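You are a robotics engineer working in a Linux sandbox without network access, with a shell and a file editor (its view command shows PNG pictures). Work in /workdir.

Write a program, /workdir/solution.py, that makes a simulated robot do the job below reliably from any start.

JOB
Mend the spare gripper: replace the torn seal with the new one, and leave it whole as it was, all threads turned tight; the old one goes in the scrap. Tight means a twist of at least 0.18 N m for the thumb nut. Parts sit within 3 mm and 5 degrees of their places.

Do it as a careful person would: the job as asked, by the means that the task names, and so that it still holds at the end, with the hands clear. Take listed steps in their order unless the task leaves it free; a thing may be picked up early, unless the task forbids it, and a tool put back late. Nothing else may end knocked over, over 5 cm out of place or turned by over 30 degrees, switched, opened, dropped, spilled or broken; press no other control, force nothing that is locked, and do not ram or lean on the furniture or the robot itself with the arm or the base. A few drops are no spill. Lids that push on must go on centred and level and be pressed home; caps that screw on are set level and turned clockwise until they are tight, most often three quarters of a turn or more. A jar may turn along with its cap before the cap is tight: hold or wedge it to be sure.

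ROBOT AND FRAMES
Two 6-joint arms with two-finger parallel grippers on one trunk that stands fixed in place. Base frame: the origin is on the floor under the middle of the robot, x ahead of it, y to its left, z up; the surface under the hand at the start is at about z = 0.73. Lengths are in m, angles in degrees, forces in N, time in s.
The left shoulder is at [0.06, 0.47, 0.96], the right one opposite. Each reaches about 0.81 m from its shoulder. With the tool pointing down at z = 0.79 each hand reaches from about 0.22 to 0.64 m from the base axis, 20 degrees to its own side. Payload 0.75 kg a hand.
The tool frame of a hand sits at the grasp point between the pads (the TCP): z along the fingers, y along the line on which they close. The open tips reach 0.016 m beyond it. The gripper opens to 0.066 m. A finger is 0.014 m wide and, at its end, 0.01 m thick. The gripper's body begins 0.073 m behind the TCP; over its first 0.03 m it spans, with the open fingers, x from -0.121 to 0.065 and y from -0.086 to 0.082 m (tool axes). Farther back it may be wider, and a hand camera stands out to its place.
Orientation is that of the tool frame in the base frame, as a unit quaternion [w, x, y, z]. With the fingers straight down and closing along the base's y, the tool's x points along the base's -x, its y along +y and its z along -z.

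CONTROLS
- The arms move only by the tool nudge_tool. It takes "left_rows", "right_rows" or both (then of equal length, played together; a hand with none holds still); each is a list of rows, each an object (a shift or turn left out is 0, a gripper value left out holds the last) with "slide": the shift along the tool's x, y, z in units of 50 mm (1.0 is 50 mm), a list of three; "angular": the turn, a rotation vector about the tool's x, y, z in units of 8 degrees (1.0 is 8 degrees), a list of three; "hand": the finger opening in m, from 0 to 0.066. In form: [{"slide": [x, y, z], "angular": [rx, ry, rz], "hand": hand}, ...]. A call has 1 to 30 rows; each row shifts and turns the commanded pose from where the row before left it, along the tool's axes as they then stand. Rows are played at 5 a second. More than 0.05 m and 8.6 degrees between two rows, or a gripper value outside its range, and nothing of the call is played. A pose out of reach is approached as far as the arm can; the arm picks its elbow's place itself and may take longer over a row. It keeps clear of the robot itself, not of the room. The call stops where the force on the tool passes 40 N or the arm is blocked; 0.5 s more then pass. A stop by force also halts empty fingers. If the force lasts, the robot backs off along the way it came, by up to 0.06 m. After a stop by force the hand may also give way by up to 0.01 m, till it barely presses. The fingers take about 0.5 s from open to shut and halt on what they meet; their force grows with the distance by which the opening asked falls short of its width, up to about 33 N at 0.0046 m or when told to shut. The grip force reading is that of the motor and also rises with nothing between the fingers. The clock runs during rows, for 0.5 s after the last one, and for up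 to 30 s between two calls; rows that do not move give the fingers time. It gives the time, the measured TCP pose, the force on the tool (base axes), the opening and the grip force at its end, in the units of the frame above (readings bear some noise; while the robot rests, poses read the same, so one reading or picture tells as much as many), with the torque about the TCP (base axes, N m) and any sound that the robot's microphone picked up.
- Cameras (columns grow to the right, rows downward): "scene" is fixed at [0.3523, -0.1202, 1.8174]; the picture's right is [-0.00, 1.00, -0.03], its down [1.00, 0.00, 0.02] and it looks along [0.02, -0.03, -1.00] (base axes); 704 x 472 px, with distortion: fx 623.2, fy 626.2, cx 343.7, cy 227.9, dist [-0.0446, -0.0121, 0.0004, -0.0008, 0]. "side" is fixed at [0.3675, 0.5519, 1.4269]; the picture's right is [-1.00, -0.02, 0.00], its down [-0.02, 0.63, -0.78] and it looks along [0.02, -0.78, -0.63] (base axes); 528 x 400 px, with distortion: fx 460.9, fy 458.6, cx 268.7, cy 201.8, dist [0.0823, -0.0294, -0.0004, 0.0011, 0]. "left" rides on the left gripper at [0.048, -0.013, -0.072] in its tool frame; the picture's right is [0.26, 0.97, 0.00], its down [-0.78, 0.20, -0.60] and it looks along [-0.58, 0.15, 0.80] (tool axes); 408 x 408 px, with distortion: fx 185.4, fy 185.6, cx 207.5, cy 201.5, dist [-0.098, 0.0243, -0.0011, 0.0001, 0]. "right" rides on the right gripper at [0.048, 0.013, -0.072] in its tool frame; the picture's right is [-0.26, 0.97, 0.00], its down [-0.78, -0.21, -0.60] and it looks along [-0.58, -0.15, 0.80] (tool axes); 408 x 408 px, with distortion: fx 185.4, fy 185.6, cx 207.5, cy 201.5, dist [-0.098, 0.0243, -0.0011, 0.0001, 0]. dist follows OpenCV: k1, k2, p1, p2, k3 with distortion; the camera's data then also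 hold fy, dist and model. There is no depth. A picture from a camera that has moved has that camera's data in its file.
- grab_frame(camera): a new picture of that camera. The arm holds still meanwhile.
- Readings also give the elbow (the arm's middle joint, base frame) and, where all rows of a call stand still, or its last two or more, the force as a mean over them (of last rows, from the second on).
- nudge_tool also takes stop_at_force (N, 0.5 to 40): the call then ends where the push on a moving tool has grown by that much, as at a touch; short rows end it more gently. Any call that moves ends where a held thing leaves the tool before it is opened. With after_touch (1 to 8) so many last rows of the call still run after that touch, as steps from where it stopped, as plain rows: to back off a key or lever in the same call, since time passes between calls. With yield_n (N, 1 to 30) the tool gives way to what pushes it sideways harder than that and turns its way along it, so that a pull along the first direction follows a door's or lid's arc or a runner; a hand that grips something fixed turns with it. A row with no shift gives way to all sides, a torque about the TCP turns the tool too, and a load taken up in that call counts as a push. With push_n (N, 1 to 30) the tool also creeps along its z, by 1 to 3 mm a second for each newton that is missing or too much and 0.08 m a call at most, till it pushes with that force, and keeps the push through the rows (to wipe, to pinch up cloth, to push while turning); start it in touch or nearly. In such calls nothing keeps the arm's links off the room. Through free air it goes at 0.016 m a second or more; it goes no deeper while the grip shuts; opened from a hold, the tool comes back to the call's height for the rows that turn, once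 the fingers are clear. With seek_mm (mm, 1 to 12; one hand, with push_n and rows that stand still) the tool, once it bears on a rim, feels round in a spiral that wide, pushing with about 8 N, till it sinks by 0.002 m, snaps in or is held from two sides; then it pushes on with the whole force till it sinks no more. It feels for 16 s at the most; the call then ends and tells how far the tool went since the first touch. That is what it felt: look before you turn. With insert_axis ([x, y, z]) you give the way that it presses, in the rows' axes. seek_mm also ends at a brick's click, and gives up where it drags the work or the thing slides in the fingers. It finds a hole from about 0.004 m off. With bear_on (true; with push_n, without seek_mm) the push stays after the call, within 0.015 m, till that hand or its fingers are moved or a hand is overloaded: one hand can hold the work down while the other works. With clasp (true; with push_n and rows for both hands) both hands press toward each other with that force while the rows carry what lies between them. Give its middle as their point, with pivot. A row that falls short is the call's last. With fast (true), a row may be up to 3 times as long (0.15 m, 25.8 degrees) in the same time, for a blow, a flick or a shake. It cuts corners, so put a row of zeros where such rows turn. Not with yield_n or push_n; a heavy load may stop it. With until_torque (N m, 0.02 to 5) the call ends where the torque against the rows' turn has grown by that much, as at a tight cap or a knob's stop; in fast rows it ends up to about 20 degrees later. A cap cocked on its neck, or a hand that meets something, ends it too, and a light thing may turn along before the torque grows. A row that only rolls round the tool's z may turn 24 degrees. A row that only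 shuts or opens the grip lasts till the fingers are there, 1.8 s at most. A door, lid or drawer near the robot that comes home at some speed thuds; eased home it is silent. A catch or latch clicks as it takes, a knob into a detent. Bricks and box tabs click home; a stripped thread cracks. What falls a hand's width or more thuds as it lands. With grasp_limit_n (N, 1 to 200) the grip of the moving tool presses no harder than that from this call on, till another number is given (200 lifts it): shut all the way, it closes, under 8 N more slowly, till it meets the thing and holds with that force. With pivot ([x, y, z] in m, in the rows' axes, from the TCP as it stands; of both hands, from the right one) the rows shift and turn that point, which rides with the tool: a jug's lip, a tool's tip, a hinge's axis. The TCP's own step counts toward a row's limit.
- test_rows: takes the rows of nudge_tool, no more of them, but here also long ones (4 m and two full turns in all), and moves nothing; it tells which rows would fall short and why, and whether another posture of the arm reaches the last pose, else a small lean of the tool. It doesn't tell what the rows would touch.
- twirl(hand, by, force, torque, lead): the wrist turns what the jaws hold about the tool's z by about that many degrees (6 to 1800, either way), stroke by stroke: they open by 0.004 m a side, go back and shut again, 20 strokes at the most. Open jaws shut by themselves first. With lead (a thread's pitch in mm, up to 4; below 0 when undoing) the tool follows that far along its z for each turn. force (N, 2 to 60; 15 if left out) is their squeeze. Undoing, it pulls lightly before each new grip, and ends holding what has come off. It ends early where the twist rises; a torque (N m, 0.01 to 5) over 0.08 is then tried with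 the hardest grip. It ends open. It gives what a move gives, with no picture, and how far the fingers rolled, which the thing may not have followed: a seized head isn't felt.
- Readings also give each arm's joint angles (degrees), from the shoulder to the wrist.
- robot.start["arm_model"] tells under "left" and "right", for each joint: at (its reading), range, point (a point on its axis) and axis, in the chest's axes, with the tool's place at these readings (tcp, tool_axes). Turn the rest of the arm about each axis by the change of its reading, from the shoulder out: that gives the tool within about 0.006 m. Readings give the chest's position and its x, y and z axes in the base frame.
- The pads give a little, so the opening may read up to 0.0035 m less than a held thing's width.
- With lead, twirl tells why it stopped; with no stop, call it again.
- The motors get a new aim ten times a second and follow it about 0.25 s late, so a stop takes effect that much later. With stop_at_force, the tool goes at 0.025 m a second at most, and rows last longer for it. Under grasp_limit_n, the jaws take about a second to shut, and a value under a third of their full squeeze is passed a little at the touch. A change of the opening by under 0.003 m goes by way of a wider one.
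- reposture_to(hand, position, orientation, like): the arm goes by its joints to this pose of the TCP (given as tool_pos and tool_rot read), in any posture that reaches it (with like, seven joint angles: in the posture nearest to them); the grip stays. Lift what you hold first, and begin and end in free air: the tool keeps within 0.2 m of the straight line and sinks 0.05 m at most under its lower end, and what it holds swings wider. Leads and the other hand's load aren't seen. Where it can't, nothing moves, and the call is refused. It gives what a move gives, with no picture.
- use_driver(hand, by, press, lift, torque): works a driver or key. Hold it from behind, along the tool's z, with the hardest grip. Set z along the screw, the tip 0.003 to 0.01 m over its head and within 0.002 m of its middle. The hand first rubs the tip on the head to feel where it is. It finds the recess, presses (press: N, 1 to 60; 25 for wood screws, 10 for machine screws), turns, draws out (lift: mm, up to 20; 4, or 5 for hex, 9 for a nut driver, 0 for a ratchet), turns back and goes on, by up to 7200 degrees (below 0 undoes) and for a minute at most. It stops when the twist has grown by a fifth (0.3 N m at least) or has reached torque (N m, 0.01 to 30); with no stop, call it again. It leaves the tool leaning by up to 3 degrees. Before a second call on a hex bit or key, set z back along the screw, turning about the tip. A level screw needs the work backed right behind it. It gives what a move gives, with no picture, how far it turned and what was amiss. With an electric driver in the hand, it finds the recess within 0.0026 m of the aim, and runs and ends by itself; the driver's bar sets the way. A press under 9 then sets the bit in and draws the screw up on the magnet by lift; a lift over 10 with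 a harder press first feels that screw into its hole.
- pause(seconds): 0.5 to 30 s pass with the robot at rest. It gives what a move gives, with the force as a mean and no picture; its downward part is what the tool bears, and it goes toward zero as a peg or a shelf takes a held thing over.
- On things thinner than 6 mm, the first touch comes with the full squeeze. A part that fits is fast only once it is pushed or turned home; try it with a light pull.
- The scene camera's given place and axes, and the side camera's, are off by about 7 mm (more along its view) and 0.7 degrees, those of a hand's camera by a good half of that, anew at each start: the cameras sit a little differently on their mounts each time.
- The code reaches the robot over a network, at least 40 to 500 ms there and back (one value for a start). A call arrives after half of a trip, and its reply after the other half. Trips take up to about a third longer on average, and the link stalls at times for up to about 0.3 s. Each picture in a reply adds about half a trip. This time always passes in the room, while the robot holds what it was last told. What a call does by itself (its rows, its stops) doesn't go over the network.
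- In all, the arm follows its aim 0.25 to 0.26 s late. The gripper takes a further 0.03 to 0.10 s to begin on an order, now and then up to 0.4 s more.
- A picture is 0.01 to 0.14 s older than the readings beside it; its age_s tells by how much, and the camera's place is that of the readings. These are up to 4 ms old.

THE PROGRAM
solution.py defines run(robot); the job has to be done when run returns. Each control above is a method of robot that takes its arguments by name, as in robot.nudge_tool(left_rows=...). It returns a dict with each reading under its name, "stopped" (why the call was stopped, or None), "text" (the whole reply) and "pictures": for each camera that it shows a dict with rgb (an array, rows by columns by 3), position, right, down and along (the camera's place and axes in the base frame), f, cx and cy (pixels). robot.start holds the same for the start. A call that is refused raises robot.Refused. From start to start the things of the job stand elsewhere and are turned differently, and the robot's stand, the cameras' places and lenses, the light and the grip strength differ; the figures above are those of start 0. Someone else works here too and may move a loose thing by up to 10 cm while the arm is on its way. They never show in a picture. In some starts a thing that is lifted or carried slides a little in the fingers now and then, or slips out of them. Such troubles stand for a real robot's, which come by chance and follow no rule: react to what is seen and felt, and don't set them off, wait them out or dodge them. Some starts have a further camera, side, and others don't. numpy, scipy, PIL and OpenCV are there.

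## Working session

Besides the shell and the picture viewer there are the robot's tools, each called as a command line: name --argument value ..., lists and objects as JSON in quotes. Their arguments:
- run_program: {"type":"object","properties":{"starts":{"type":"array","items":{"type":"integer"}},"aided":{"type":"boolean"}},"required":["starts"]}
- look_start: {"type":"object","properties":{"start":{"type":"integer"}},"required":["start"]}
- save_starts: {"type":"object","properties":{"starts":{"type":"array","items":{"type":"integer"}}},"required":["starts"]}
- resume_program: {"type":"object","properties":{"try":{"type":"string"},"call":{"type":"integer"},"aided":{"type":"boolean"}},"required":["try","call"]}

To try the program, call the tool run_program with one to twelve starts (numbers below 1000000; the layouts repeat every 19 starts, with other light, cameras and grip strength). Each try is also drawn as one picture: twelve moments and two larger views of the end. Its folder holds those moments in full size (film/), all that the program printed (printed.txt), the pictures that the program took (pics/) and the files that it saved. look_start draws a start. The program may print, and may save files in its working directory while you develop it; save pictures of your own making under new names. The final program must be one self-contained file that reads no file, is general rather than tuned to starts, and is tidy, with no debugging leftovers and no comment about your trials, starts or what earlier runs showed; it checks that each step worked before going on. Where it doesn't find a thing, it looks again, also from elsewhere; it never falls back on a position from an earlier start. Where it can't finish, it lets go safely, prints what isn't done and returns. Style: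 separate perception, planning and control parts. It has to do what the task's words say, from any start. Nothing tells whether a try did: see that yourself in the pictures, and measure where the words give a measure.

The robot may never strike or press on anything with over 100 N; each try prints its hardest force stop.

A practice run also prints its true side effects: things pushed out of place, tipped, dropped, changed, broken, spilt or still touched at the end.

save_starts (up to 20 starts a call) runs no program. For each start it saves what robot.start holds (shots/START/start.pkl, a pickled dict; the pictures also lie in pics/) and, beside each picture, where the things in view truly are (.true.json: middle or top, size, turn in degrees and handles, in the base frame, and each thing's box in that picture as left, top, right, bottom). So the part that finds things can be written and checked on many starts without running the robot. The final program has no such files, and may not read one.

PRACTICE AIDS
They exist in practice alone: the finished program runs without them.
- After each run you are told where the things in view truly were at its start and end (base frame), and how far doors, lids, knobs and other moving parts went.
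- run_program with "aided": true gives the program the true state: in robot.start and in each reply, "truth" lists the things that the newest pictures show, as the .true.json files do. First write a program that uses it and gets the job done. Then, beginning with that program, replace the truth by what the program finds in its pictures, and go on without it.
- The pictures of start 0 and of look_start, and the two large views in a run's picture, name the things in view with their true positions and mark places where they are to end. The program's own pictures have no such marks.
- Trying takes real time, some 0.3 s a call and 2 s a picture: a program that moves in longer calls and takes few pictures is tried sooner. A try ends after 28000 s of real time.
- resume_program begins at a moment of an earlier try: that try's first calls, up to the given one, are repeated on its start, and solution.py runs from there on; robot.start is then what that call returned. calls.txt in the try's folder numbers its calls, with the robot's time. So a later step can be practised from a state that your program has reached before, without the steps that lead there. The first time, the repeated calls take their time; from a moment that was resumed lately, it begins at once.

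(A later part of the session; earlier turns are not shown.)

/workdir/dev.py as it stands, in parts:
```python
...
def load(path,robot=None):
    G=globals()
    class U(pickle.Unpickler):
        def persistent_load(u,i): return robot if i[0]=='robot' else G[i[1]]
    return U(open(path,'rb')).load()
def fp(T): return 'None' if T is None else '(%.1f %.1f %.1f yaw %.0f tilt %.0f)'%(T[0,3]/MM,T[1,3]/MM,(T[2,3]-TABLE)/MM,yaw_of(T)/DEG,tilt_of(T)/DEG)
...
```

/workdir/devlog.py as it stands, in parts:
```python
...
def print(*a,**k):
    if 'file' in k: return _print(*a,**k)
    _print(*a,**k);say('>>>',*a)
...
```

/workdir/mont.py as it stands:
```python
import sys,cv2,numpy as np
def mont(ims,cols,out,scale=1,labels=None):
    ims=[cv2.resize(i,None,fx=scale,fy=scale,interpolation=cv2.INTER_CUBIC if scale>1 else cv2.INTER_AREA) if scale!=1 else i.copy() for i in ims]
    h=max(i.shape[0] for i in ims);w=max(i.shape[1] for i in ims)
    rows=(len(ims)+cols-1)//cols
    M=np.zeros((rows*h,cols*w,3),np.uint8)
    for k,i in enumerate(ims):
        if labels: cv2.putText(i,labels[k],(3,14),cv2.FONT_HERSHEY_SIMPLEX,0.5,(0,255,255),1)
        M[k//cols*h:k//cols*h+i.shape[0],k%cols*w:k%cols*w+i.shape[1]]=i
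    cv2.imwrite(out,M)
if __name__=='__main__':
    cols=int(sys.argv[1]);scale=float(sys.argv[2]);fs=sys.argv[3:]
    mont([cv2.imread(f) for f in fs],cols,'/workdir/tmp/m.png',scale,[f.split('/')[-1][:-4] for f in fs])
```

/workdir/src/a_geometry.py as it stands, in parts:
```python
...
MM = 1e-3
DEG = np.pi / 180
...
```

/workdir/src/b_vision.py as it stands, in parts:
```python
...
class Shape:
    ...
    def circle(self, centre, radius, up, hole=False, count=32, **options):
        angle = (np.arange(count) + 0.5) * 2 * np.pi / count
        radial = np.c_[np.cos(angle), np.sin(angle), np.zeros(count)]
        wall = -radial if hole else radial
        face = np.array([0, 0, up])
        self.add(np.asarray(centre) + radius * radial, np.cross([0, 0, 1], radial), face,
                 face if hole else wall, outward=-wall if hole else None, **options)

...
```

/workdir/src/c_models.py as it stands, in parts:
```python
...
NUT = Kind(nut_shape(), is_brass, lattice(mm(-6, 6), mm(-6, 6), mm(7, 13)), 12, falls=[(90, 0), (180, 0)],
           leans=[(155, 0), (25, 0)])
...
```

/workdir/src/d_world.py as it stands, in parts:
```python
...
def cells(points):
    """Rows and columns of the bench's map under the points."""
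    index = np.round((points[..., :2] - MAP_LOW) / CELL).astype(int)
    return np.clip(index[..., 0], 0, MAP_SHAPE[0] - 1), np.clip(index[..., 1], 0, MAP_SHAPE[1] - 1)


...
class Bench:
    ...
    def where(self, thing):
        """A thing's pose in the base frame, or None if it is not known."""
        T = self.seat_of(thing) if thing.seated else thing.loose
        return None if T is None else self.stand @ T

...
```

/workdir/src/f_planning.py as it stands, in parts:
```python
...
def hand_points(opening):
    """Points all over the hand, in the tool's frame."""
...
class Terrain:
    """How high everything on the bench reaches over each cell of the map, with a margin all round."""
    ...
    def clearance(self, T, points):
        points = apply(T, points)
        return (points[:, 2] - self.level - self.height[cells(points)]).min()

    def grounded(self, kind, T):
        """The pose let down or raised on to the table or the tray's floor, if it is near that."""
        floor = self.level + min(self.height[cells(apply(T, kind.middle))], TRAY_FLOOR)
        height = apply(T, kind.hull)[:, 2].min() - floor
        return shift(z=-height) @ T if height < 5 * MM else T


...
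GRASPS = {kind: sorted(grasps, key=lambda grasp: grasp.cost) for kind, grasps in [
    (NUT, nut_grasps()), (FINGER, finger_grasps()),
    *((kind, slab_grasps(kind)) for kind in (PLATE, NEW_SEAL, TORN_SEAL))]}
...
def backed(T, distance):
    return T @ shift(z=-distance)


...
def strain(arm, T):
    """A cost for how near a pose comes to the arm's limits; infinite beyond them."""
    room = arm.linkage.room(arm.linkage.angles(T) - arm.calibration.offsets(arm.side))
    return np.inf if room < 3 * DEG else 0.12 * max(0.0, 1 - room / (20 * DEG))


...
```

```bash
cd /workdir; cat src/z_job.py; cat devlog.py; cat build.sh lg.sh
```

```text
# ----------------------------------------------------------------------------
# The job
# ----------------------------------------------------------------------------

class Job:
    """Takes the spare gripper apart, changes its seal and puts it together again."""

    ATTEMPTS = 12

    def __init__(self, robot):
        start, sides = robot.start, ("right", "left")
        chest = pose(start["chest position"], Rotation.from_matrix(np.array(start["chest axes"]).T).as_matrix())
        linkages = {side: Linkage(start["arm_model"][side], chest) for side in sides}
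        calibration = Calibration(linkages, {side: linkages[side].angles(reading_pose(start, side)) for side in sides})
        self.robot, self.bench = robot, Bench(calibration)
        self.arms = [Arm(robot, side, linkages[side], calibration) for side in sides]
        self.hands = Hands(self.bench, self.arms)
        bench = self.bench
        self.steps = [*((thing, "table") for thing in (*bench.fingers, *bench.nuts, bench.plate)), (bench.torn, "tray"),
                      *((thing, "seat") for thing in (bench.seal, bench.plate, *bench.nuts, *bench.fingers))]

    def survey(self):
        """Finds the spare gripper, calibrates both hands on it, finds the tray and the new seal and maps the table."""
        bench, hands, eyes, views = self.bench, self.hands, self.hands.eyes, []
        for arm in self.arms:
            first = View(arm, self.robot.start["pictures"][arm.side])
            arm.glide((home_of(arm), CRUISE), opening=OPEN)
            views.append(arm.look())
            arm.mount = fit_mount(arm, [first, views[-1]])
        for x, y in ((0.33, -0.15), (0.33, 0.15), (0.42, -0.2), (0.42, 0.2), (0.3, 0), (0.4, -0.4), (0.4, 0.4)):
            arm = self.arms[y > 0]
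            hands.go_home(self.arms[y <= 0])
            arm.glide((upright((x, y, TABLE + 0.33)) @ FLIP, CRUISE))
            views.append(arm.look())
            if eyes.sight_stand(views[-1]):
                break
        else:
            raise Trouble("the spare gripper cannot be found")
        self.arms.sort(key=lambda arm: np.linalg.norm(arm.linkage.shoulder - bench.stand[:3, 3]))
        worker, helper = self.arms
        for arm, aside, height, yaw in ((worker, (-0.02, -0.03), 0.28, 90), (worker, (-0.02, 0.03), 0.28, -90),
                                        (helper, (0, 0), 0.3, 0), (helper, (-0.06, 0.05), 0.26, 25)):
            view = hands.look_at(arm, bench.stand[:3, 3] + (*aside, 0), height, yaw * DEG)
            if view:
                eyes.sight_stand(view)
                views.append(view)
        for thing in (bench.tray, bench.seal):
            sightings = (eyes.search(view, thing, view.camera[:3, 3], 0.35) for view in views[::-1 if thing.seat is not None else 1])
            T = next((T for T in sightings if T is not None), None)
            if T is None:
                thing.last_seen = bench.stand[:3, 3] + (0, 0.2 if thing is bench.seal else -0.2, 0)
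                hands.find(thing)
            else:
                bench.note(thing, T)
        T = bench.where(bench.seal)
        bench.note(bench.seal, upright((*T[:2, 3], bench.level + BLOCK_HIGH), yaw_of(T)))
        for view in views:
            bench.add_view(view.top(bench.level))
        reserve_spots(bench, worker, helper)

    def arrived(self, thing, destination):
        if destination == "seat":
            return thing.seated and thing.fast
        if thing.seated:
            return False
        if destination == "tray":
            return self.bench.in_tray(thing) == 1
        return self.bench.height_of(thing) < 12 * MM and self.bench.in_tray(thing) == 0

    def advance(self, thing, destination):
        """Makes one move toward the destination."""
        hands = self.hands
        plan = plan_move(self.bench, self.arms, thing, destination)
        if plan is None:
            self.bench.lose(thing, self.bench.where(thing)[:3, 3])
            raise Trouble(f"there is no way to take the {thing.name}")
        if destination == "seat" and thing.seated and thing.kind is NUT:
            return hands.tighten(plan)
        hands.take(plan)
        if not plan.final:
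            hands.set_down(plan.arm, plan.goal)
        elif destination == "tray":
            hands.scrap(plan.arm, plan.goal)
        else:
            hands.fit(plan.arm, plan.goal)

    def bring(self, thing, destination):
        """Gets a thing to the table, into the tray or fast on its seat, in as many moves as it takes."""
        trouble = None
        for _ in range(self.ATTEMPTS):
            try:
                if trouble:
                    self.hands.recover(trouble)
                trouble = None
                for wanted in (self.bench.tray, thing):
                    if self.bench.where(wanted) is None:
                        self.hands.find(wanted)
                if self.arrived(thing, destination):
                    return
                self.advance(thing, destination)
            except (Trouble, self.robot.Refused) as error:
                print("trying again:", error)
                trouble = error
        raise Trouble(f"the {thing.name} could not be brought to the {destination}")

    def mend(self):
        self.survey()
        while self.steps:
            self.bring(*self.steps[0])
            self.steps.pop(0)

    def withdraw(self, trouble):
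        try:
            self.hands.recover(trouble)
        except (Trouble, self.robot.Refused) as error:
            print(error)
        for arm in self.arms:
            self.hands.go_home(arm)


def run(robot):
    job, trouble = Job(robot), None
    try:
        job.mend()
    except (Trouble, robot.Refused) as error:
        trouble = error
        print("stopped:", error)
    job.withdraw(trouble)
    for thing, destination in job.steps:
        print(f"not done: {thing.name} to the {destination}")


import pickle as _pickle, os as _os, time as _time, traceback as _tb
np.set_printoptions(precision=2,suppress=True,linewidth=190)
def fmt(t): return '[%s | %s]'%(' '.join('%.1f'%(x/MM) for x in t[:3]),' '.join('%.1f'%(x/DEG) for x in t[3:]))
def fp(T): return 'None' if T is None else '(%.1f %.1f %.1f yaw %.0f tilt %.0f)'%(T[0,3]/MM,T[1,3]/MM,(T[2,3]-TABLE)/MM,yaw_of(T)/DEG,tilt_of(T)/DEG)
def ft(T):
    l,y=lean_and_yaw(T);return '(%.1f %.1f %.1f yaw %.0f lean %.0f)'%(T[0,3]/MM,T[1,3]/MM,(T[2,3]-TABLE)/MM,y/DEG,np.linalg.norm(l)/DEG)
_KINDS=('PLATE','NEW_SEAL','TORN_SEAL','NUT','FINGER','TRAY')
def _dump(obj,path,robot):
    G=globals()
    class P(_pickle.Pickler):
        def persistent_id(p,o):
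            if o is robot: return ('robot',)
            if isinstance(o,type) and G.get(o.__name__) is o and o.__module__==Logged.__module__: return ('cls',o.__name__)
            if isinstance(o,Kind): return ('cls',[k for k in _KINDS if G[k] is o][0])
    with open(path,'wb') as f: P(f).dump(obj)
def _load(path,robot):
    G=globals()
    class U(_pickle.Unpickler):
        def persistent_load(u,i): return robot if i[0]=='robot' else G[i[1]]
    return U(open(path,'rb')).load()
class Logged:
    def __init__(s, robot):
        s._r = robot; s.start = robot.start; s.Refused = robot.Refused; s.log = [("start", {}, s._strip(robot.start))]; s.calls=0; s.truth=robot.start.get('truth',[]); s.time=0; s.pics=0
    @staticmethod
    def _strip(r):
        r = dict(r)
        r["pictures"] = {c: {k: v for k, v in p.items() if k != "rgb"} for c, p in (r.get("pictures") or {}).items()}
        return r
    def __getattr__(s, name):
        def call(**kw):
            s.calls+=1; r = getattr(s._r, name)(**kw); s.time=r.get('time',s.time)
            s.log.append((name, kw, s._strip(r)))
            if name=='grab_frame': s.truth=r.get('truth',[]); s.pics+=1; s.raw=r['pictures'][kw['camera']]
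            if r.get('stopped') or r.get('heard'): say('  !',r.get('stopped'),r.get('heard'))
            return r
        return call
    def note(s, kind, **kw):
        s.log.append((kind, kw, {}))
    def save(s):
        _dump(s.log,"log.pkl",s)
    def checkpoint(s,name,obj):
        _dump((s.calls,obj),'ck_%s.pkl'%name,s); say('CHECKPOINT',name)
    def restore(s,path):
        s.calls,obj=_load(path,s)
        return obj
ROBOT=None
def say(*a):
    with open('dev.txt','a') as f: print('%4d %4.0f'%(ROBOT.calls,ROBOT.time) if ROBOT else '',*a,file=f)
def _after(cls,name,f):
    old=getattr(cls,name)
    def new(self,*a,**k):
        t=_time.process_time();n=ROBOT.calls if ROBOT else 0
        r=old(self,*a,**k);f(self,r,a,k,_time.process_time()-t,(ROBOT.calls if ROBOT else 0)-n);return r
    setattr(cls,name,new)
def _before(cls,name,f):
    old=getattr(cls,name)
    def new(self,*a,**k): f(self,a,k);return old(self,*a,**k)
    setattr(cls,name,new)
_TRUE={'finger':'gripper finger','new seal':'seal','scrap tray':'scrap tray'}
def _true(thing,T):
    if not ROBOT or T is None: return ''
    c=apply(T,thing.kind.middle);ts=[t for t in ROBOT.truth if t['name']==_TRUE.get(thing.name,thing.name) and 'centre' in t]
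    if not ts: return ''
    t=min(ts,key=lambda t:np.linalg.norm(c-t['centre']));return 'true-bel %s tilt %s'%((t['centre']-c)/MM,t.get('tilt'))
_last={}
_refit=refit
def refit(*a,**k):
    _last['fit']=f=_refit(*a,**k);_last.setdefault('all',[]).append(f);return f
def _fits():
    fs=[f for f in _last.pop('all',[]) if f]
    return ' '.join('m%.2f/n%.0f'%(f.match,f.count) for f in sorted(fs,key=lambda f:-f.score)[:3])
def _note(kind,view,**kw):
    if ROBOT: ROBOT.note(kind,pic=view.number,side=view.arm.side,q=view.q,mount=view.arm.mount,width=view.width_,camera=view.camera,**kw)
def _view(s,r,a,k,dt,n): s.number=ROBOT.pics if ROBOT else 0;s.width_=s.arm.width;s.raw=a[1]
_after(View,'__init__',_view)
_sight=Eyes.sight_stand
def sight_stand(s,view,*a,**k):
    before=inv(s.bench.stand)@view.camera@inv(view.arm.mount);t=_time.process_time();r=_sight(s,view,*a,**k);f=_last.get('fit')
    seen=inv(f.T)@inv(view.arm.mount) if f else before
    say('  stand p%d'%view.number,view.arm.side,r,_fits(),'innov',fmt(np.r_[seen[:3,3]-before[:3,3],rotvec(seen[:3,:3]@before[:3,:3].T)]),'%.1fs'%(_time.process_time()-t))
    _note('stand',view,ok=r,fit=f,on={i:(t.seated,t.fast) for i,t in enumerate(s.bench.things)},stand=s.bench.stand,held=view.arm.held and (view.arm.held.thing.name,view.arm.held.T));return r
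Eyes.sight_stand=sight_stand
def _loc(s,r,a,k,dt,n):
    say('  locate p%d'%a[0].number,a[1].name,fp(r),_fits(),fmt(gap(s.bench.where(a[1]),r)) if r is not None else 'expected '+fp(s.bench.where(a[1])),_true(a[1],r if r is not None else s.bench.where(a[1])))
    _note('locate',a[0],name=a[1].name,T=r,prior=s.bench.where(a[1]))
_after(Eyes,'locate',_loc)
def _search(s,r,a,k,dt,n):
    say('  search p%d'%a[0].number,a[1].name,a[4:],fp(r),_fits(),_true(a[1],r),'%.1fs'%dt);_note('search',a[0],name=a[1].name,T=r,centre=a[2],radius=a[3])
_after(Eyes,'search',_search)
_hold=Eyes.check_hold
def check_hold(s,view):
    h=view.arm.held;T=h.T;r=_hold(s,view);say('  hold p%d'%view.number,r,_fits(),fmt(gap(T,h.T)),_true(h.thing,view.arm.tool@h.T));_note('hold',view,name=h.thing.name,T=h.T,prior=T);return r
Eyes.check_hold=check_hold
def _settle(s,r,a,k,dt,n):
    p=a[1] if len(a)>1 else np.zeros(3)
    if n or not r: say('  settle',r,n,'miss',fmt(np.r_[apply(s.tool,p)-apply(a[0],p),rotvec(s.tool[:3,:3]@a[0][:3,:3].T)]))
_after(Arm,'settle',_settle)
def _state(tag):
    def f(s,r,a,k,dt,n): say('  '+tag,'%.1f'%(a[0]/MM),'tool',ft(s.tool),'part',fp(s.tool@s.held.T) if s.held else '','F',s.force,'w %.1f'%(s.width/MM))
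    return f
for _n in ('sink','stir','grip'): _after(Arm,_n,_state(_n))
_after(Arm,'roll',lambda s,r,a,k,dt,n:say('  roll %.0f'%(a[0]/DEG),'q5 %.0f'%(s.q[5]/DEG),'twist %.3f'%s.twist,ft(s.tool),'F',s.force,'w %.1f'%(s.width/MM)) if s.width<.03 else 0)
_after(Hands,'cross',lambda s,r,a,k,dt,n:say('  went',a[0].side,ft(a[0].tool),'miss',(a[0].tool[:3,3]-a[1][:3,3])/MM,'F',a[0].force))
_before(Hands,'let_go',lambda s,a,k:say('  let go',fp(a[0].tool@a[0].held.T),'F',a[0].force))
_before(Job,'bring',lambda s,a,k:(ROBOT.checkpoint('%02d'%(12-len(s.steps)),s),say('BRING',a[0].name,a[1])))
_plan_move=plan_move
def plan_move(*a):
    t=_time.process_time();p=_plan_move(*a)
    say(' plan',*((p.arm.side,'final' if p.final else '','cost %.2f'%p.cost,'from',fp(p.place),'tool',ft(p.tool),'to',fp(p.goal),'tool',ft(p.goal@inv(p.hold.T))) if p else ('NONE',)),'%.1fs'%(_time.process_time()-t));return p
_run=run
_print=print
def print(*a,**k):
    if 'file' in k: return _print(*a,**k)
    _print(*a,**k);say('>>>',*a)
def main(robot): _run(robot)
def resume(robot,path):
    job=robot.restore(path)
    for arm in job.arms: arm.reply=robot.start
    Job.__init__=lambda s,robot:s.__dict__.update(job.__dict__)
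    Job.survey=lambda s:0
    _run(robot)
def run(robot):
    global ROBOT
    ROBOT=robot=Logged(robot)
    try: main(robot)
    except Exception: print(_tb.format_exc())
    finally: robot.save();say('END',robot.pics,'pictures')
#!/bin/bash
# usage: build.sh main.py [...]  (dev)   |  build.sh final
cd /workdir
if [ "$1" = final ]; then cat src/[a-z]_*.py > solution.py; else cat src/[a-z]_*.py devlog.py "$@" > solution.py; fi
python3 -m py_compile solution.py
#!/bin/bash
# lg.sh run from_call to_call
grep -v "roll \|grip " runs/$1*/dev.txt | awk -v a=$2 -v b=$3 '$1>=a && $1<=b' | sed 's/^ *//; s/   */ /g' | cut -c1-${4:-170}
```

```bash
cd /workdir; for s in 0 8 10 12; do echo == $s; grep ">>>\| ! " runs/021_start$s/dev.txt | grep -v "snap\|pop\|torque" | cut -c1-170 | head -30; done; ./lg.sh 021_start12 70 110 190
```

```text
== 0
 158  396 >>> trying again: the new seal has shifted in the jaws
 160  402   ! stopped in row 7 (right hand): the force on the tool passed its limit at 40 N (the readings are from after the stop); the commanded pose is now the measured
 279  675 >>> trying again: the thumb nut is not where it was
 284  687 >>> trying again: there is no way to take the thumb nut
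 288  700 >>> trying again: the thumb nut is not where it was
 292  712 >>> trying again: the thumb nut is not where it was
 296  725 >>> trying again: the thumb nut is not where it was
 300  737 >>> trying again: the thumb nut is not where it was
 304  750 >>> trying again: the thumb nut is not where it was
 308  763 >>> trying again: the thumb nut is not where it was
 312  776 >>> trying again: the thumb nut is not where it was
 316  788 >>> trying again: the thumb nut is not where it was
 320  800 >>> trying again: the thumb nut is not where it was
 324  813 >>> trying again: the thumb nut is not where it was
 324  813 >>> stopped: the thumb nut could not be brought to the seat
 325  818 >>> not done: thumb nut to the seat
 325  818 >>> not done: finger to the seat
 325  818 >>> not done: finger to the seat
== 8
  93  255   ! stopped in row 8 (right hand): the force on the tool passed its limit at 40 N (the readings are from after the stop); the commanded pose is now the measured
  93  255 >>> trying again: the right hand met something on its way
  95  258   ! stopped in row 6 (right hand): the held thing left the tool; the commanded pose is now the measured one None
  95  258 >>> trying again: the thumb nut slipped out of the jaws
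 309  807 >>> trying again: the thumb nut is not where it was
== 10
 272  680 >>> trying again: the thumb nut is not where it was
== 12
  84  228   ! stopped in row 7 (right hand): the held thing left the tool; the commanded pose is now the measured one None
  84  228 >>> trying again: the thumb nut slipped out of the jaws
 209  529 >>> trying again: there is no way to take the thumb nut
 211  535 >>> trying again: there is no way to take the thumb nut
 213  540 >>> trying again: there is no way to take the thumb nut
 215  544 >>> trying again: there is no way to take the thumb nut
 217  549 >>> trying again: there is no way to take the thumb nut
 219  553 >>> trying again: there is no way to take the thumb nut
 221  558 >>> trying again: there is no way to take the thumb nut
 223  562 >>> trying again: there is no way to take the thumb nut
 225  566 >>> trying again: there is no way to take the thumb nut
 227  571 >>> trying again: there is no way to take the thumb nut
 229  576 >>> trying again: there is no way to take the thumb nut
 231  580 >>> trying again: there is no way to take the thumb nut
 231  580 >>> stopped: the thumb nut could not be brought to the seat
 232  586 >>> not done: thumb nut to the seat
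 232  586 >>> not done: thumb nut to the seat
 232  586 >>> not done: finger to the seat
 232  586 >>> not done: finger to the seat
72 194 settle True 1 miss [-0.5 0.2 0.0 | -0.2 0.7 0.4]
77 206 settle True 1 miss [0.3 0.0 -0.4 | -0.3 0.6 0.6]
81 217 sink -8.0 tool (362.4 -67.9 159.2 yaw -150 lean 1) part F [ 1.9 2.8 -1.2] w 24.3
84 228 ! stopped in row 7 (right hand): the held thing left the tool; the commanded pose is now the measured one None
84 228 >>> trying again: the thumb nut slipped out of the jaws
87 235 went right (270.2 -9.7 209.3 yaw -0 lean 2) miss [-0.05 1.55 10.63] F [ 0.5 -1.8 -1.7]
88 235 search p13 thumb nut (False,) (310.8 -24.5 -12.9 yaw 0 tilt 0) m1.00/n44 m0.64/n64 m0.61/n42 true-bel [-0.83 4.47 12.86] tilt 0 1.7s
88 235 CHECKPOINT 03
88 235 BRING thumb nut table
88 235 plan right cost 0.38 from (359.4 -194.5 129.7 yaw -0 tilt 0) tool (359.4 -194.5 148.8 yaw -60 lean 0) to (320.0 -440.0 -1.3 yaw 0 tilt 0) tool (320.0 -440.0 17.8 yaw -90 lean 0) 0.9s
89 242 went right (361.7 -193.8 193.0 yaw -60 lean 0) miss [2.35 0.65 1.34] F [ 0.9 0. -0.2]
90 242 stand p14 right True m0.91/n302 innov [-0.2 0.7 -0.2 | 0.0 -0.1 0.0] 0.1s
90 242 locate p14 thumb nut (359.6 -195.5 128.6 yaw 0 tilt 0) m0.93/n44 [0.4 -1.1 -1.7 | 0.0 0.0 0.3] true-bel [4.44 2.53 2.37] tilt 0
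92 246 settle True 1 miss [-0.6 0.1 0.7 | -0.3 -0.2 0.4]
103 270 settle True 1 miss [1.0 -0.4 -0.1 | -0.1 0.6 -0.1]
```

```bash
cd /workdir; ./lg.sh 021_start8 76 112 190; cat pv.py; cat dev.py
```

```text
78 215 sink -8.0 tool (411.5 -66.3 162.9 yaw -155 lean 1) part F [ 1.9 1.7 -0.4] w 24.9
81 230 went right (310.2 -392.1 27.7 yaw -120 lean 0) miss [ 0.18 -2.15 -1.17] F [ 0.6 0.5 -2.9]
82 232 let go (312.3 -390.9 -2.4 yaw -30 tilt 0) F [-1.9 -1. 9. ]
85 237 locate p13 thumb nut (310.3 -392.9 -3.6 yaw 0 tilt 0) m1.00/n44 [-0.8 -2.8 -1.3 | -0.0 0.1 29.9] true-bel [8.71 2.9 3.64] tilt 0
85 237 CHECKPOINT 03
85 237 BRING thumb nut table
85 237 plan right cost 0.48 from (408.3 -193.7 127.6 yaw -0 tilt 0) tool (408.3 -193.7 146.7 yaw -90 lean 0) to (310.0 -470.0 -3.4 yaw -30 tilt 0) tool (310.0 -470.0 15.7 yaw -120 lean 0) 1.
86 243 went right (409.6 -194.5 188.0 yaw -90 lean 0) miss [ 1.25 -0.73 -1.59] F [ 1.2 1.2 -0.2]
87 243 stand p14 right True m0.92/n293 innov [0.1 0.9 -0.3 | 0.1 -0.2 0.2] 0.2s
87 243 locate p14 thumb nut (407.4 -195.8 124.2 yaw 0 tilt 0) m0.89/n44 [-0.8 -2.4 -4.5 | 0.0 0.0 0.2] true-bel [6.58 2.85 6.8 ] tilt 0
91 251 settle False 2 miss [0.3 0.3 2.2 | 0.4 -0.2 0.1]
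93 255 ! stopped in row 8 (right hand): the force on the tool passed its limit at 40 N (the readings are from after the stop); the commanded pose is now the measured one None
93 255 >>> trying again: the right hand met something on its way
95 258 ! stopped in row 6 (right hand): the held thing left the tool; the commanded pose is now the measured one None
95 258 >>> trying again: the thumb nut slipped out of the jaws
98 268 went right (409.1 -202.1 203.6 yaw 0 lean 1) miss [0.32 2.88 5.96] F [-3.2 -1.1 -2.4]
99 268 search p15 thumb nut (False,) (410.9 -193.3 125.3 yaw 0 tilt 0) m1.00/n44 m1.00/n44 m0.69/n64 true-bel [3.14 0.34 5.71] tilt 0 1.5s
99 268 plan right cost 0.45 from (408.3 -193.4 134.9 yaw -0 tilt 0) tool (408.3 -193.4 151.6 yaw 30 lean 0) to (310.0 -470.0 -2.3 yaw 90 tilt 0) tool (310.0 -470.0 14.4 yaw -0 lean 0) 2.2s
100 275 went right (409.3 -192.7 197.0 yaw 30 lean 0) miss [1.02 0.72 0.15] F [-1.3 -1.2 -0.7]
101 275 stand p16 right True m0.71/n386 innov [-0.4 -0.5 -0.4 | -0.1 0.2 0.1] 0.2s
101 275 locate p16 thumb nut (409.8 -193.4 125.9 yaw 0 tilt 0) m0.93/n44 [1.5 0.2 -8.7 | 0.0 0.0 0.3] true-bel [4.24 0.37 5.12] tilt 0
108 292 sink -8.0 tool (408.1 -194.3 153.0 yaw -165 lean 0) part F [ 3.4 2.5 -9.8] w 24.7
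"""usage: pv.py run cols size pN pN ... -> tmp/m.png with overlays of what was fitted"""
from dev import *
d=sys.argv[1];cols=int(sys.argv[2]);size=int(sys.argv[3])
log=load_run(d)
files=[list(r['pictures'].values())[0]['file'] for n,k,r in log if n=='grab_frame']
KIND={'finger':FINGER,'thumb nut':NUT,'cover plate':PLATE,'torn seal':TORN_SEAL,'new seal':NEW_SEAL,'scrap tray':TRAY}
ims=[]
for p in sys.argv[4:]:
    zoom=p.endswith('z');p=int(p.rstrip('z'));pic=load_pic(files[p-1]);items=[]
    for name,kw,r in log:
        if name in('locate','search','hold') and kw['pic']==p:
            T=kw['T'] if kw['T'] is not None else kw.get('prior')
            if T is not None: items.append((KIND[kw['name']].shape,inv(kw['mount'] if name=='hold' else kw['camera'])@T,()))
    im=overlay(pic,items,size=size,box=None if zoom else (0,0,408,408)) if items else cv2.resize(pic.rgb[:,:,::-1],(size,size))
    im=np.pad(im[:size,:size],((0,max(0,size-im.shape[0])),(0,max(0,size-im.shape[1])),(0,0))).copy()
    cv2.putText(im,'p%d'%p,(5,20),0,.7,(0,255,255),2);ims.append(im)
while len(ims)%cols: ims.append(ims[0]*0)
cv2.imwrite('tmp/m.png',np.vstack([np.hstack(ims[i:i+cols]) for i in range(0,len(ims),cols)]))
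import glob,pickle,json,sys,os
for _f in sorted(glob.glob('/workdir/src/[a-z]_*.py')):
    exec(compile(open(_f).read(),_f,'exec'))
from mont import mont
np.set_printoptions(precision=2,suppress=True,linewidth=170)
def load_pic(path):
    d=json.load(open(path+'.json')); d['rgb']=cv2.imread(path+'.png')[:,:,::-1]
    return Picture(d)
def overlay(pic,items,scale=4,box=None,pad=15,size=None,gamma=1.0):
    outs=[Outline(pic,s,T,b) for s,T,b in items]
    px=np.concatenate([o.pixel for o in outs])
    if box is None:
        if len(px)==0: box=(0,0,pic.width,pic.height)
        else:
            lo=np.maximum(px.min(0)-pad,0).astype(int);hi=np.minimum(px.max(0)+pad,[pic.width,pic.height]).astype(int)
            box=(lo[0],lo[1],hi[0],hi[1])
    if size: scale=size/max(box[2]-box[0],box[3]-box[1])
    im=cv2.resize(pic.rgb[box[1]:box[3],box[0]:box[2],::-1],None,fx=scale,fy=scale,interpolation=cv2.INTER_CUBIC)
    im=(255*(im/255.)**gamma).astype(np.uint8)
    cols=[(0,255,0),(255,0,255),(255,255,0),(0,128,255)]
    for k,o in enumerate(outs):
        for p in o.pixel:
            q=((p-box[:2]+.5)*scale-.5)*16
            cv2.circle(im,(int(q[0]),int(q[1])),16,cols[k%4],-1,cv2.LINE_AA,4)
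    return im
def fmt(t): return '[%s | %s]'%(' '.join('%6.1f'%(x/MM) for x in t[:3]),' '.join('%5.1f'%(x/DEG) for x in t[3:]))
def qpose(p,q): return pose(p,Rotation.from_quat([q[1],q[2],q[3],q[0]]).as_matrix())
def bundle(build,par,free,groups,rounds=4,sig=0.7,prior_sd=2.0,verbose=True):
    """build(par,key)->Shape; groups: dict(T,prior,cov,views=[(pic,key,blockers)])"""
    p0=dict(par)
    for it in range(rounds):
        n=len(free);H=np.eye(n)/prior_sd**2;g=np.array([(p0[k]-par[k])/prior_sd**2 for k in free]);back=[];ss=0;sw=0
        cache={}
        for G in groups:
            A=np.zeros((6+n,6+n));b=np.zeros(6+n)
            for pic,key,bl in G['views']:
                if key not in cache:
                    s=build(par,key);ds=[]
                    for k in free:
                        e=1e-4
                        s2=build({**par,k:par[k]+e},key)
                        if len(s2.point)!=len(s.point): e=-e;s2=build({**par,k:par[k]+e},key)
                        ds.append((s2.point-s.point)/e)
                    cache[key]=(s,np.array(ds))
                s,ds=cache[key]
                o=Outline(pic,s,G['T'],bl)
                if len(o.index)<5: continue
                ev=EdgeEvidence(pic,o,4)
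                w,aim=ev.equations(np.zeros(len(o.index)),sig)
                J=np.c_[o.jacobian,np.einsum('knj,nj->nk',ds[:,o.index],o.jacobian[:,:3])]
                ss+=w@aim**2;sw+=w.sum()
                w=w/0.5**2
                A+=J.T@(J*w[:,None]);b+=J.T@(w*aim)
            P=np.linalg.inv(G['cov']);A[:6,:6]+=P;b[:6]+=P@gap(G['T'],G['prior'])
            Ai=np.linalg.inv(A[:6,:6])
            H+=A[6:,6:]-A[6:,:6]@Ai@A[:6,6:];g+=b[6:]-A[6:,:6]@Ai@b[:6]
            back.append((Ai,A[:6,6:],b[:6]))
        d=np.linalg.solve(H,g);sd=np.sqrt(np.diag(np.linalg.inv(H)))
        for k,x in zip(free,d): par[k]+=x
        for G,(Ai,B,b) in zip(groups,back): G['T']=G['T']@step(Ai@(b-B@d))
    if verbose: print('rms %.3f n %.0f'%(np.sqrt(ss/sw),sw),' '.join('%s=%.2f(%.2f)'%(k,par[k],s) for k,s in zip(free,sd)))
    return par
def load(path,robot=None):
    G=globals()
    class U(pickle.Unpickler):
        def persistent_load(u,i): return robot if i[0]=='robot' else G[i[1]]
    return U(open(path,'rb')).load()
def fp(T): return 'None' if T is None else '(%.1f %.1f %.1f yaw %.0f tilt %.0f)'%(T[0,3]/MM,T[1,3]/MM,(T[2,3]-TABLE)/MM,yaw_of(T)/DEG,tilt_of(T)/DEG)
def ft(T):
    l,y=lean_and_yaw(T);return '(%.1f %.1f %.1f yaw %.0f lean %.0f)'%(T[0,3]/MM,T[1,3]/MM,(T[2,3]-TABLE)/MM,y/DEG,np.linalg.norm(l)/DEG)
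def load_run(d):
    log=load(d+'/log.pkl')
    files=sorted(f[:-4] for f in glob.glob(d+'/pics/*.png') if not os.path.basename(f).startswith('000_'))
    k=0
    for name,kw,r in log:
        for c in (r.get('pictures') or {}):
            if name=='start': r['pictures'][c]['file']=d+'/pics/000_'+c
            else:
                assert files[k].endswith(c),(files[k],c); r['pictures'][c]['file']=files[k];k+=1
    return log
```

```bash
cd /workdir; ls runs/021_start12/; ./lg.sh 021_start12 200 214 190; cat > t9.py <<'E'
from dev import *
class R: 
    Refused=Exception
n,job=load('runs/021_start12/ck_08.pkl',R())
b=job.bench
for t in b.things: print(t.name,t.seated,fp(b.where(t)))
print(fp(b.stand))
nut=b.nuts[0]
ter=Terrain(b,nut);place=ter.grounded(NUT,b.where(nut))
for arm in job.arms:
    for g in GRASPS[NUT]:
        out=[]
        for alike in NUT.alike:
            T=place@alike@g.T
            if T[2,2]>-np.cos(56*DEG): continue
            s=max(strain(arm,T),strain(arm,backed(T,45*MM)))
            out.append('%s%.0f'%('x' if s==np.inf else ' ',ter.clearance(T,hand_points(g.opening))/MM))
        if out: print(arm.side,'%.0f'%(np.arccos(-g.T[2,2])/DEG),*out)
im=np.uint8(np.clip(ter.height/0.25,0,1)*255);im=cv2.applyColorMap(im,cv2.COLORMAP_JET)
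r,c=cells(place[:3,3]);cv2.circle(im,(int(c),int(r)),6,(255,255,255),1)
cv2.imwrite('tmp/m.png',cv2.resize(im,None,fx=1.6,fy=1.6))
E
python3 t9.py
```

```text
calls.txt
ck_00.pkl
ck_01.pkl
ck_02.pkl
ck_03.pkl
ck_04.pkl
ck_05.pkl
ck_06.pkl
ck_07.pkl
ck_08.pkl
dev.txt
film
film.png
log.pkl
pics
printed.txt
solution.py
201 511 settle True 1 miss [-0.0 -0.0 -0.8 | -0.2 0.1 0.0]
202 513 sink 6.6 tool (359.8 -131.5 168.1 yaw -90 lean 0) part (359.4 -132.6 145.7 yaw -0 tilt 1) F [ 3.2 3. -1.5] w 55.4
203 519 stir 3.0 tool (359.8 -131.4 164.4 yaw -90 lean 1) part (359.3 -132.6 141.9 yaw -0 tilt 1) F [ 2.9 3.3 -1.4] w 55.4
204 521 settle True 1 miss [0.1 -0.5 0.7 | -0.5 0.3 -0.0]
205 523 sink 8.2 tool (359.8 -131.8 160.9 yaw -91 lean 1) part (359.3 -133.1 138.4 yaw -1 tilt 1) F [ 0.6 0.5 -2.3] w 55.4
206 525 let go (359.3 -132.6 121.1 yaw -0 tilt 0) F [-1.1 0.7 6.7]
209 529 stand p28 right True m0.85/n442 innov [0.4 0.4 -0.5 | 0.3 -0.2 0.1] 0.2s
209 529 locate p28 cover plate (359.8 -131.4 121.3 yaw -0 tilt 0) m0.84/n332 [-0.1 -0.1 0.0 | 0.0 0.0 -0.0] true-bel [4.23 2.38 0.18] tilt 0
209 529 CHECKPOINT 08
209 529 BRING thumb nut seat
209 529 plan NONE 0.1s
209 529 >>> trying again: there is no way to take the thumb nut
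210 535 went right (312.6 -25.9 200.7 yaw -0 lean 0) miss [ 2.06 -1.47 1.4 ] F [ 1.7 1.9 -0.1]
211 535 search p29 thumb nut (False,) (308.4 -23.1 -5.8 yaw 0 tilt 0) m1.00/n44 m0.69/n64 m0.32/n41 true-bel [1.63 3.14 5.79] tilt 0 1.9s
211 535 plan NONE 0.1s
211 535 >>> trying again: there is no way to take the thumb nut
212 540 went right (308.2 -21.7 198.8 yaw -0 lean 0) miss [-0.15 1.4 -0.47] F [1.9 4.4 0.5]
213 540 search p30 thumb nut (False,) (308.8 -23.4 -8.0 yaw 0 tilt 0) m1.00/n44 m0.69/n64 m0.31/n42 true-bel [1.23 3.4 8.02] tilt 0 1.9s
213 540 plan NONE 0.1s
213 540 >>> trying again: there is no way to take the thumb nut
214 544 went right (307.8 -23.0 198.6 yaw -0 lean 0) miss [-0.95 0.44 -0.68] F [ 0.5 1.6 -0.4]
finger False (490.8 -238.2 -1.1 yaw 1 tilt 0)
finger False (489.8 -161.4 -0.3 yaw 180 tilt 0)
thumb nut False (310.5 -24.5 -12.3 yaw 0 tilt 0)
thumb nut False (320.1 -441.6 -0.4 yaw 0 tilt 0)
cover plate True (359.9 -131.3 121.3 yaw -0 tilt 0)
torn seal False (455.8 -398.7 4.7 yaw -1 tilt 0)
new seal True (359.9 -131.3 111.3 yaw -0 tilt 0)
scrap tray False (458.8 -399.4 -0.7 yaw -1 tilt 0)
(359.9 -131.3 -0.7 yaw -0 tilt 0)
right 0  -63  -66  -58  -91  -126  -126  -58  -65  -73  -91  -126 x-119
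right 20  -99  -113  -87  -110  -135 x-130  -39  -59  -120  -120  -132 x-123
right 20  -32  -57  -32  -37  -133  -123  -99  -101  -86  -111  -135 x-130
right 35  -133  -151  -108 x-116 x-130 x-127 x-16 x-112  -158  -158  -158 x-126
right 35 x-9 x-109  -97  -97  -132 x-126  -111  -125  -108 x-121 x-131 x-127
right 42 x-151  -169  -122 x-118 x-131 x-125 x-34 x-134  -176  -176 x-176 x-134
right 42 x-2 x-118  -112  -112 x-131 x-128 x-120  -137  -120 x-123 x-132 x-126
right 50 x-171  -189  -137 x-123 x-132 x-124 x-54 x-160  -196  -196 x-196 x-160
right 50 x-2 x-130  -143  -143 x-143 x-130 x-133  -151  -133 x-126 x-132 x-124
left 0  -63  -66  -58  -91  -126  -126  -58 x-65  -73  -91  -126  -119
left 20 x-99 x-113 x-87 x-110  -135  -130  -39 x-59  -120  -120  -132 x-123
left 20  -32  -57  -32  -37  -133 x-123 x-99 x-101 x-86 x-111  -135  -130
left 35 x-133 x-151 x-108 x-116  -130  -127  -16 x-112  -158  -158  -158 x-126
left 35  -9 x-109  -97  -97  -132 x-126 x-111 x-125 x-108 x-121  -131  -127
left 42 x-151 x-169 x-122 x-118  -131  -125 x-34 x-134 x-176  -176 x-176 x-134
left 42 x-2 x-118 x-112  -112 x-131 x-128 x-120 x-137 x-120 x-123  -132  -126
left 50 x-171 x-189 x-137 x-123 x-132  -124 x-54 x-160 x-196  -196 x-196 x-160
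left 50 x-2 x-130 x-143  -143 x-143 x-130 x-133 x-151 x-133 x-126 x-132  -124
```

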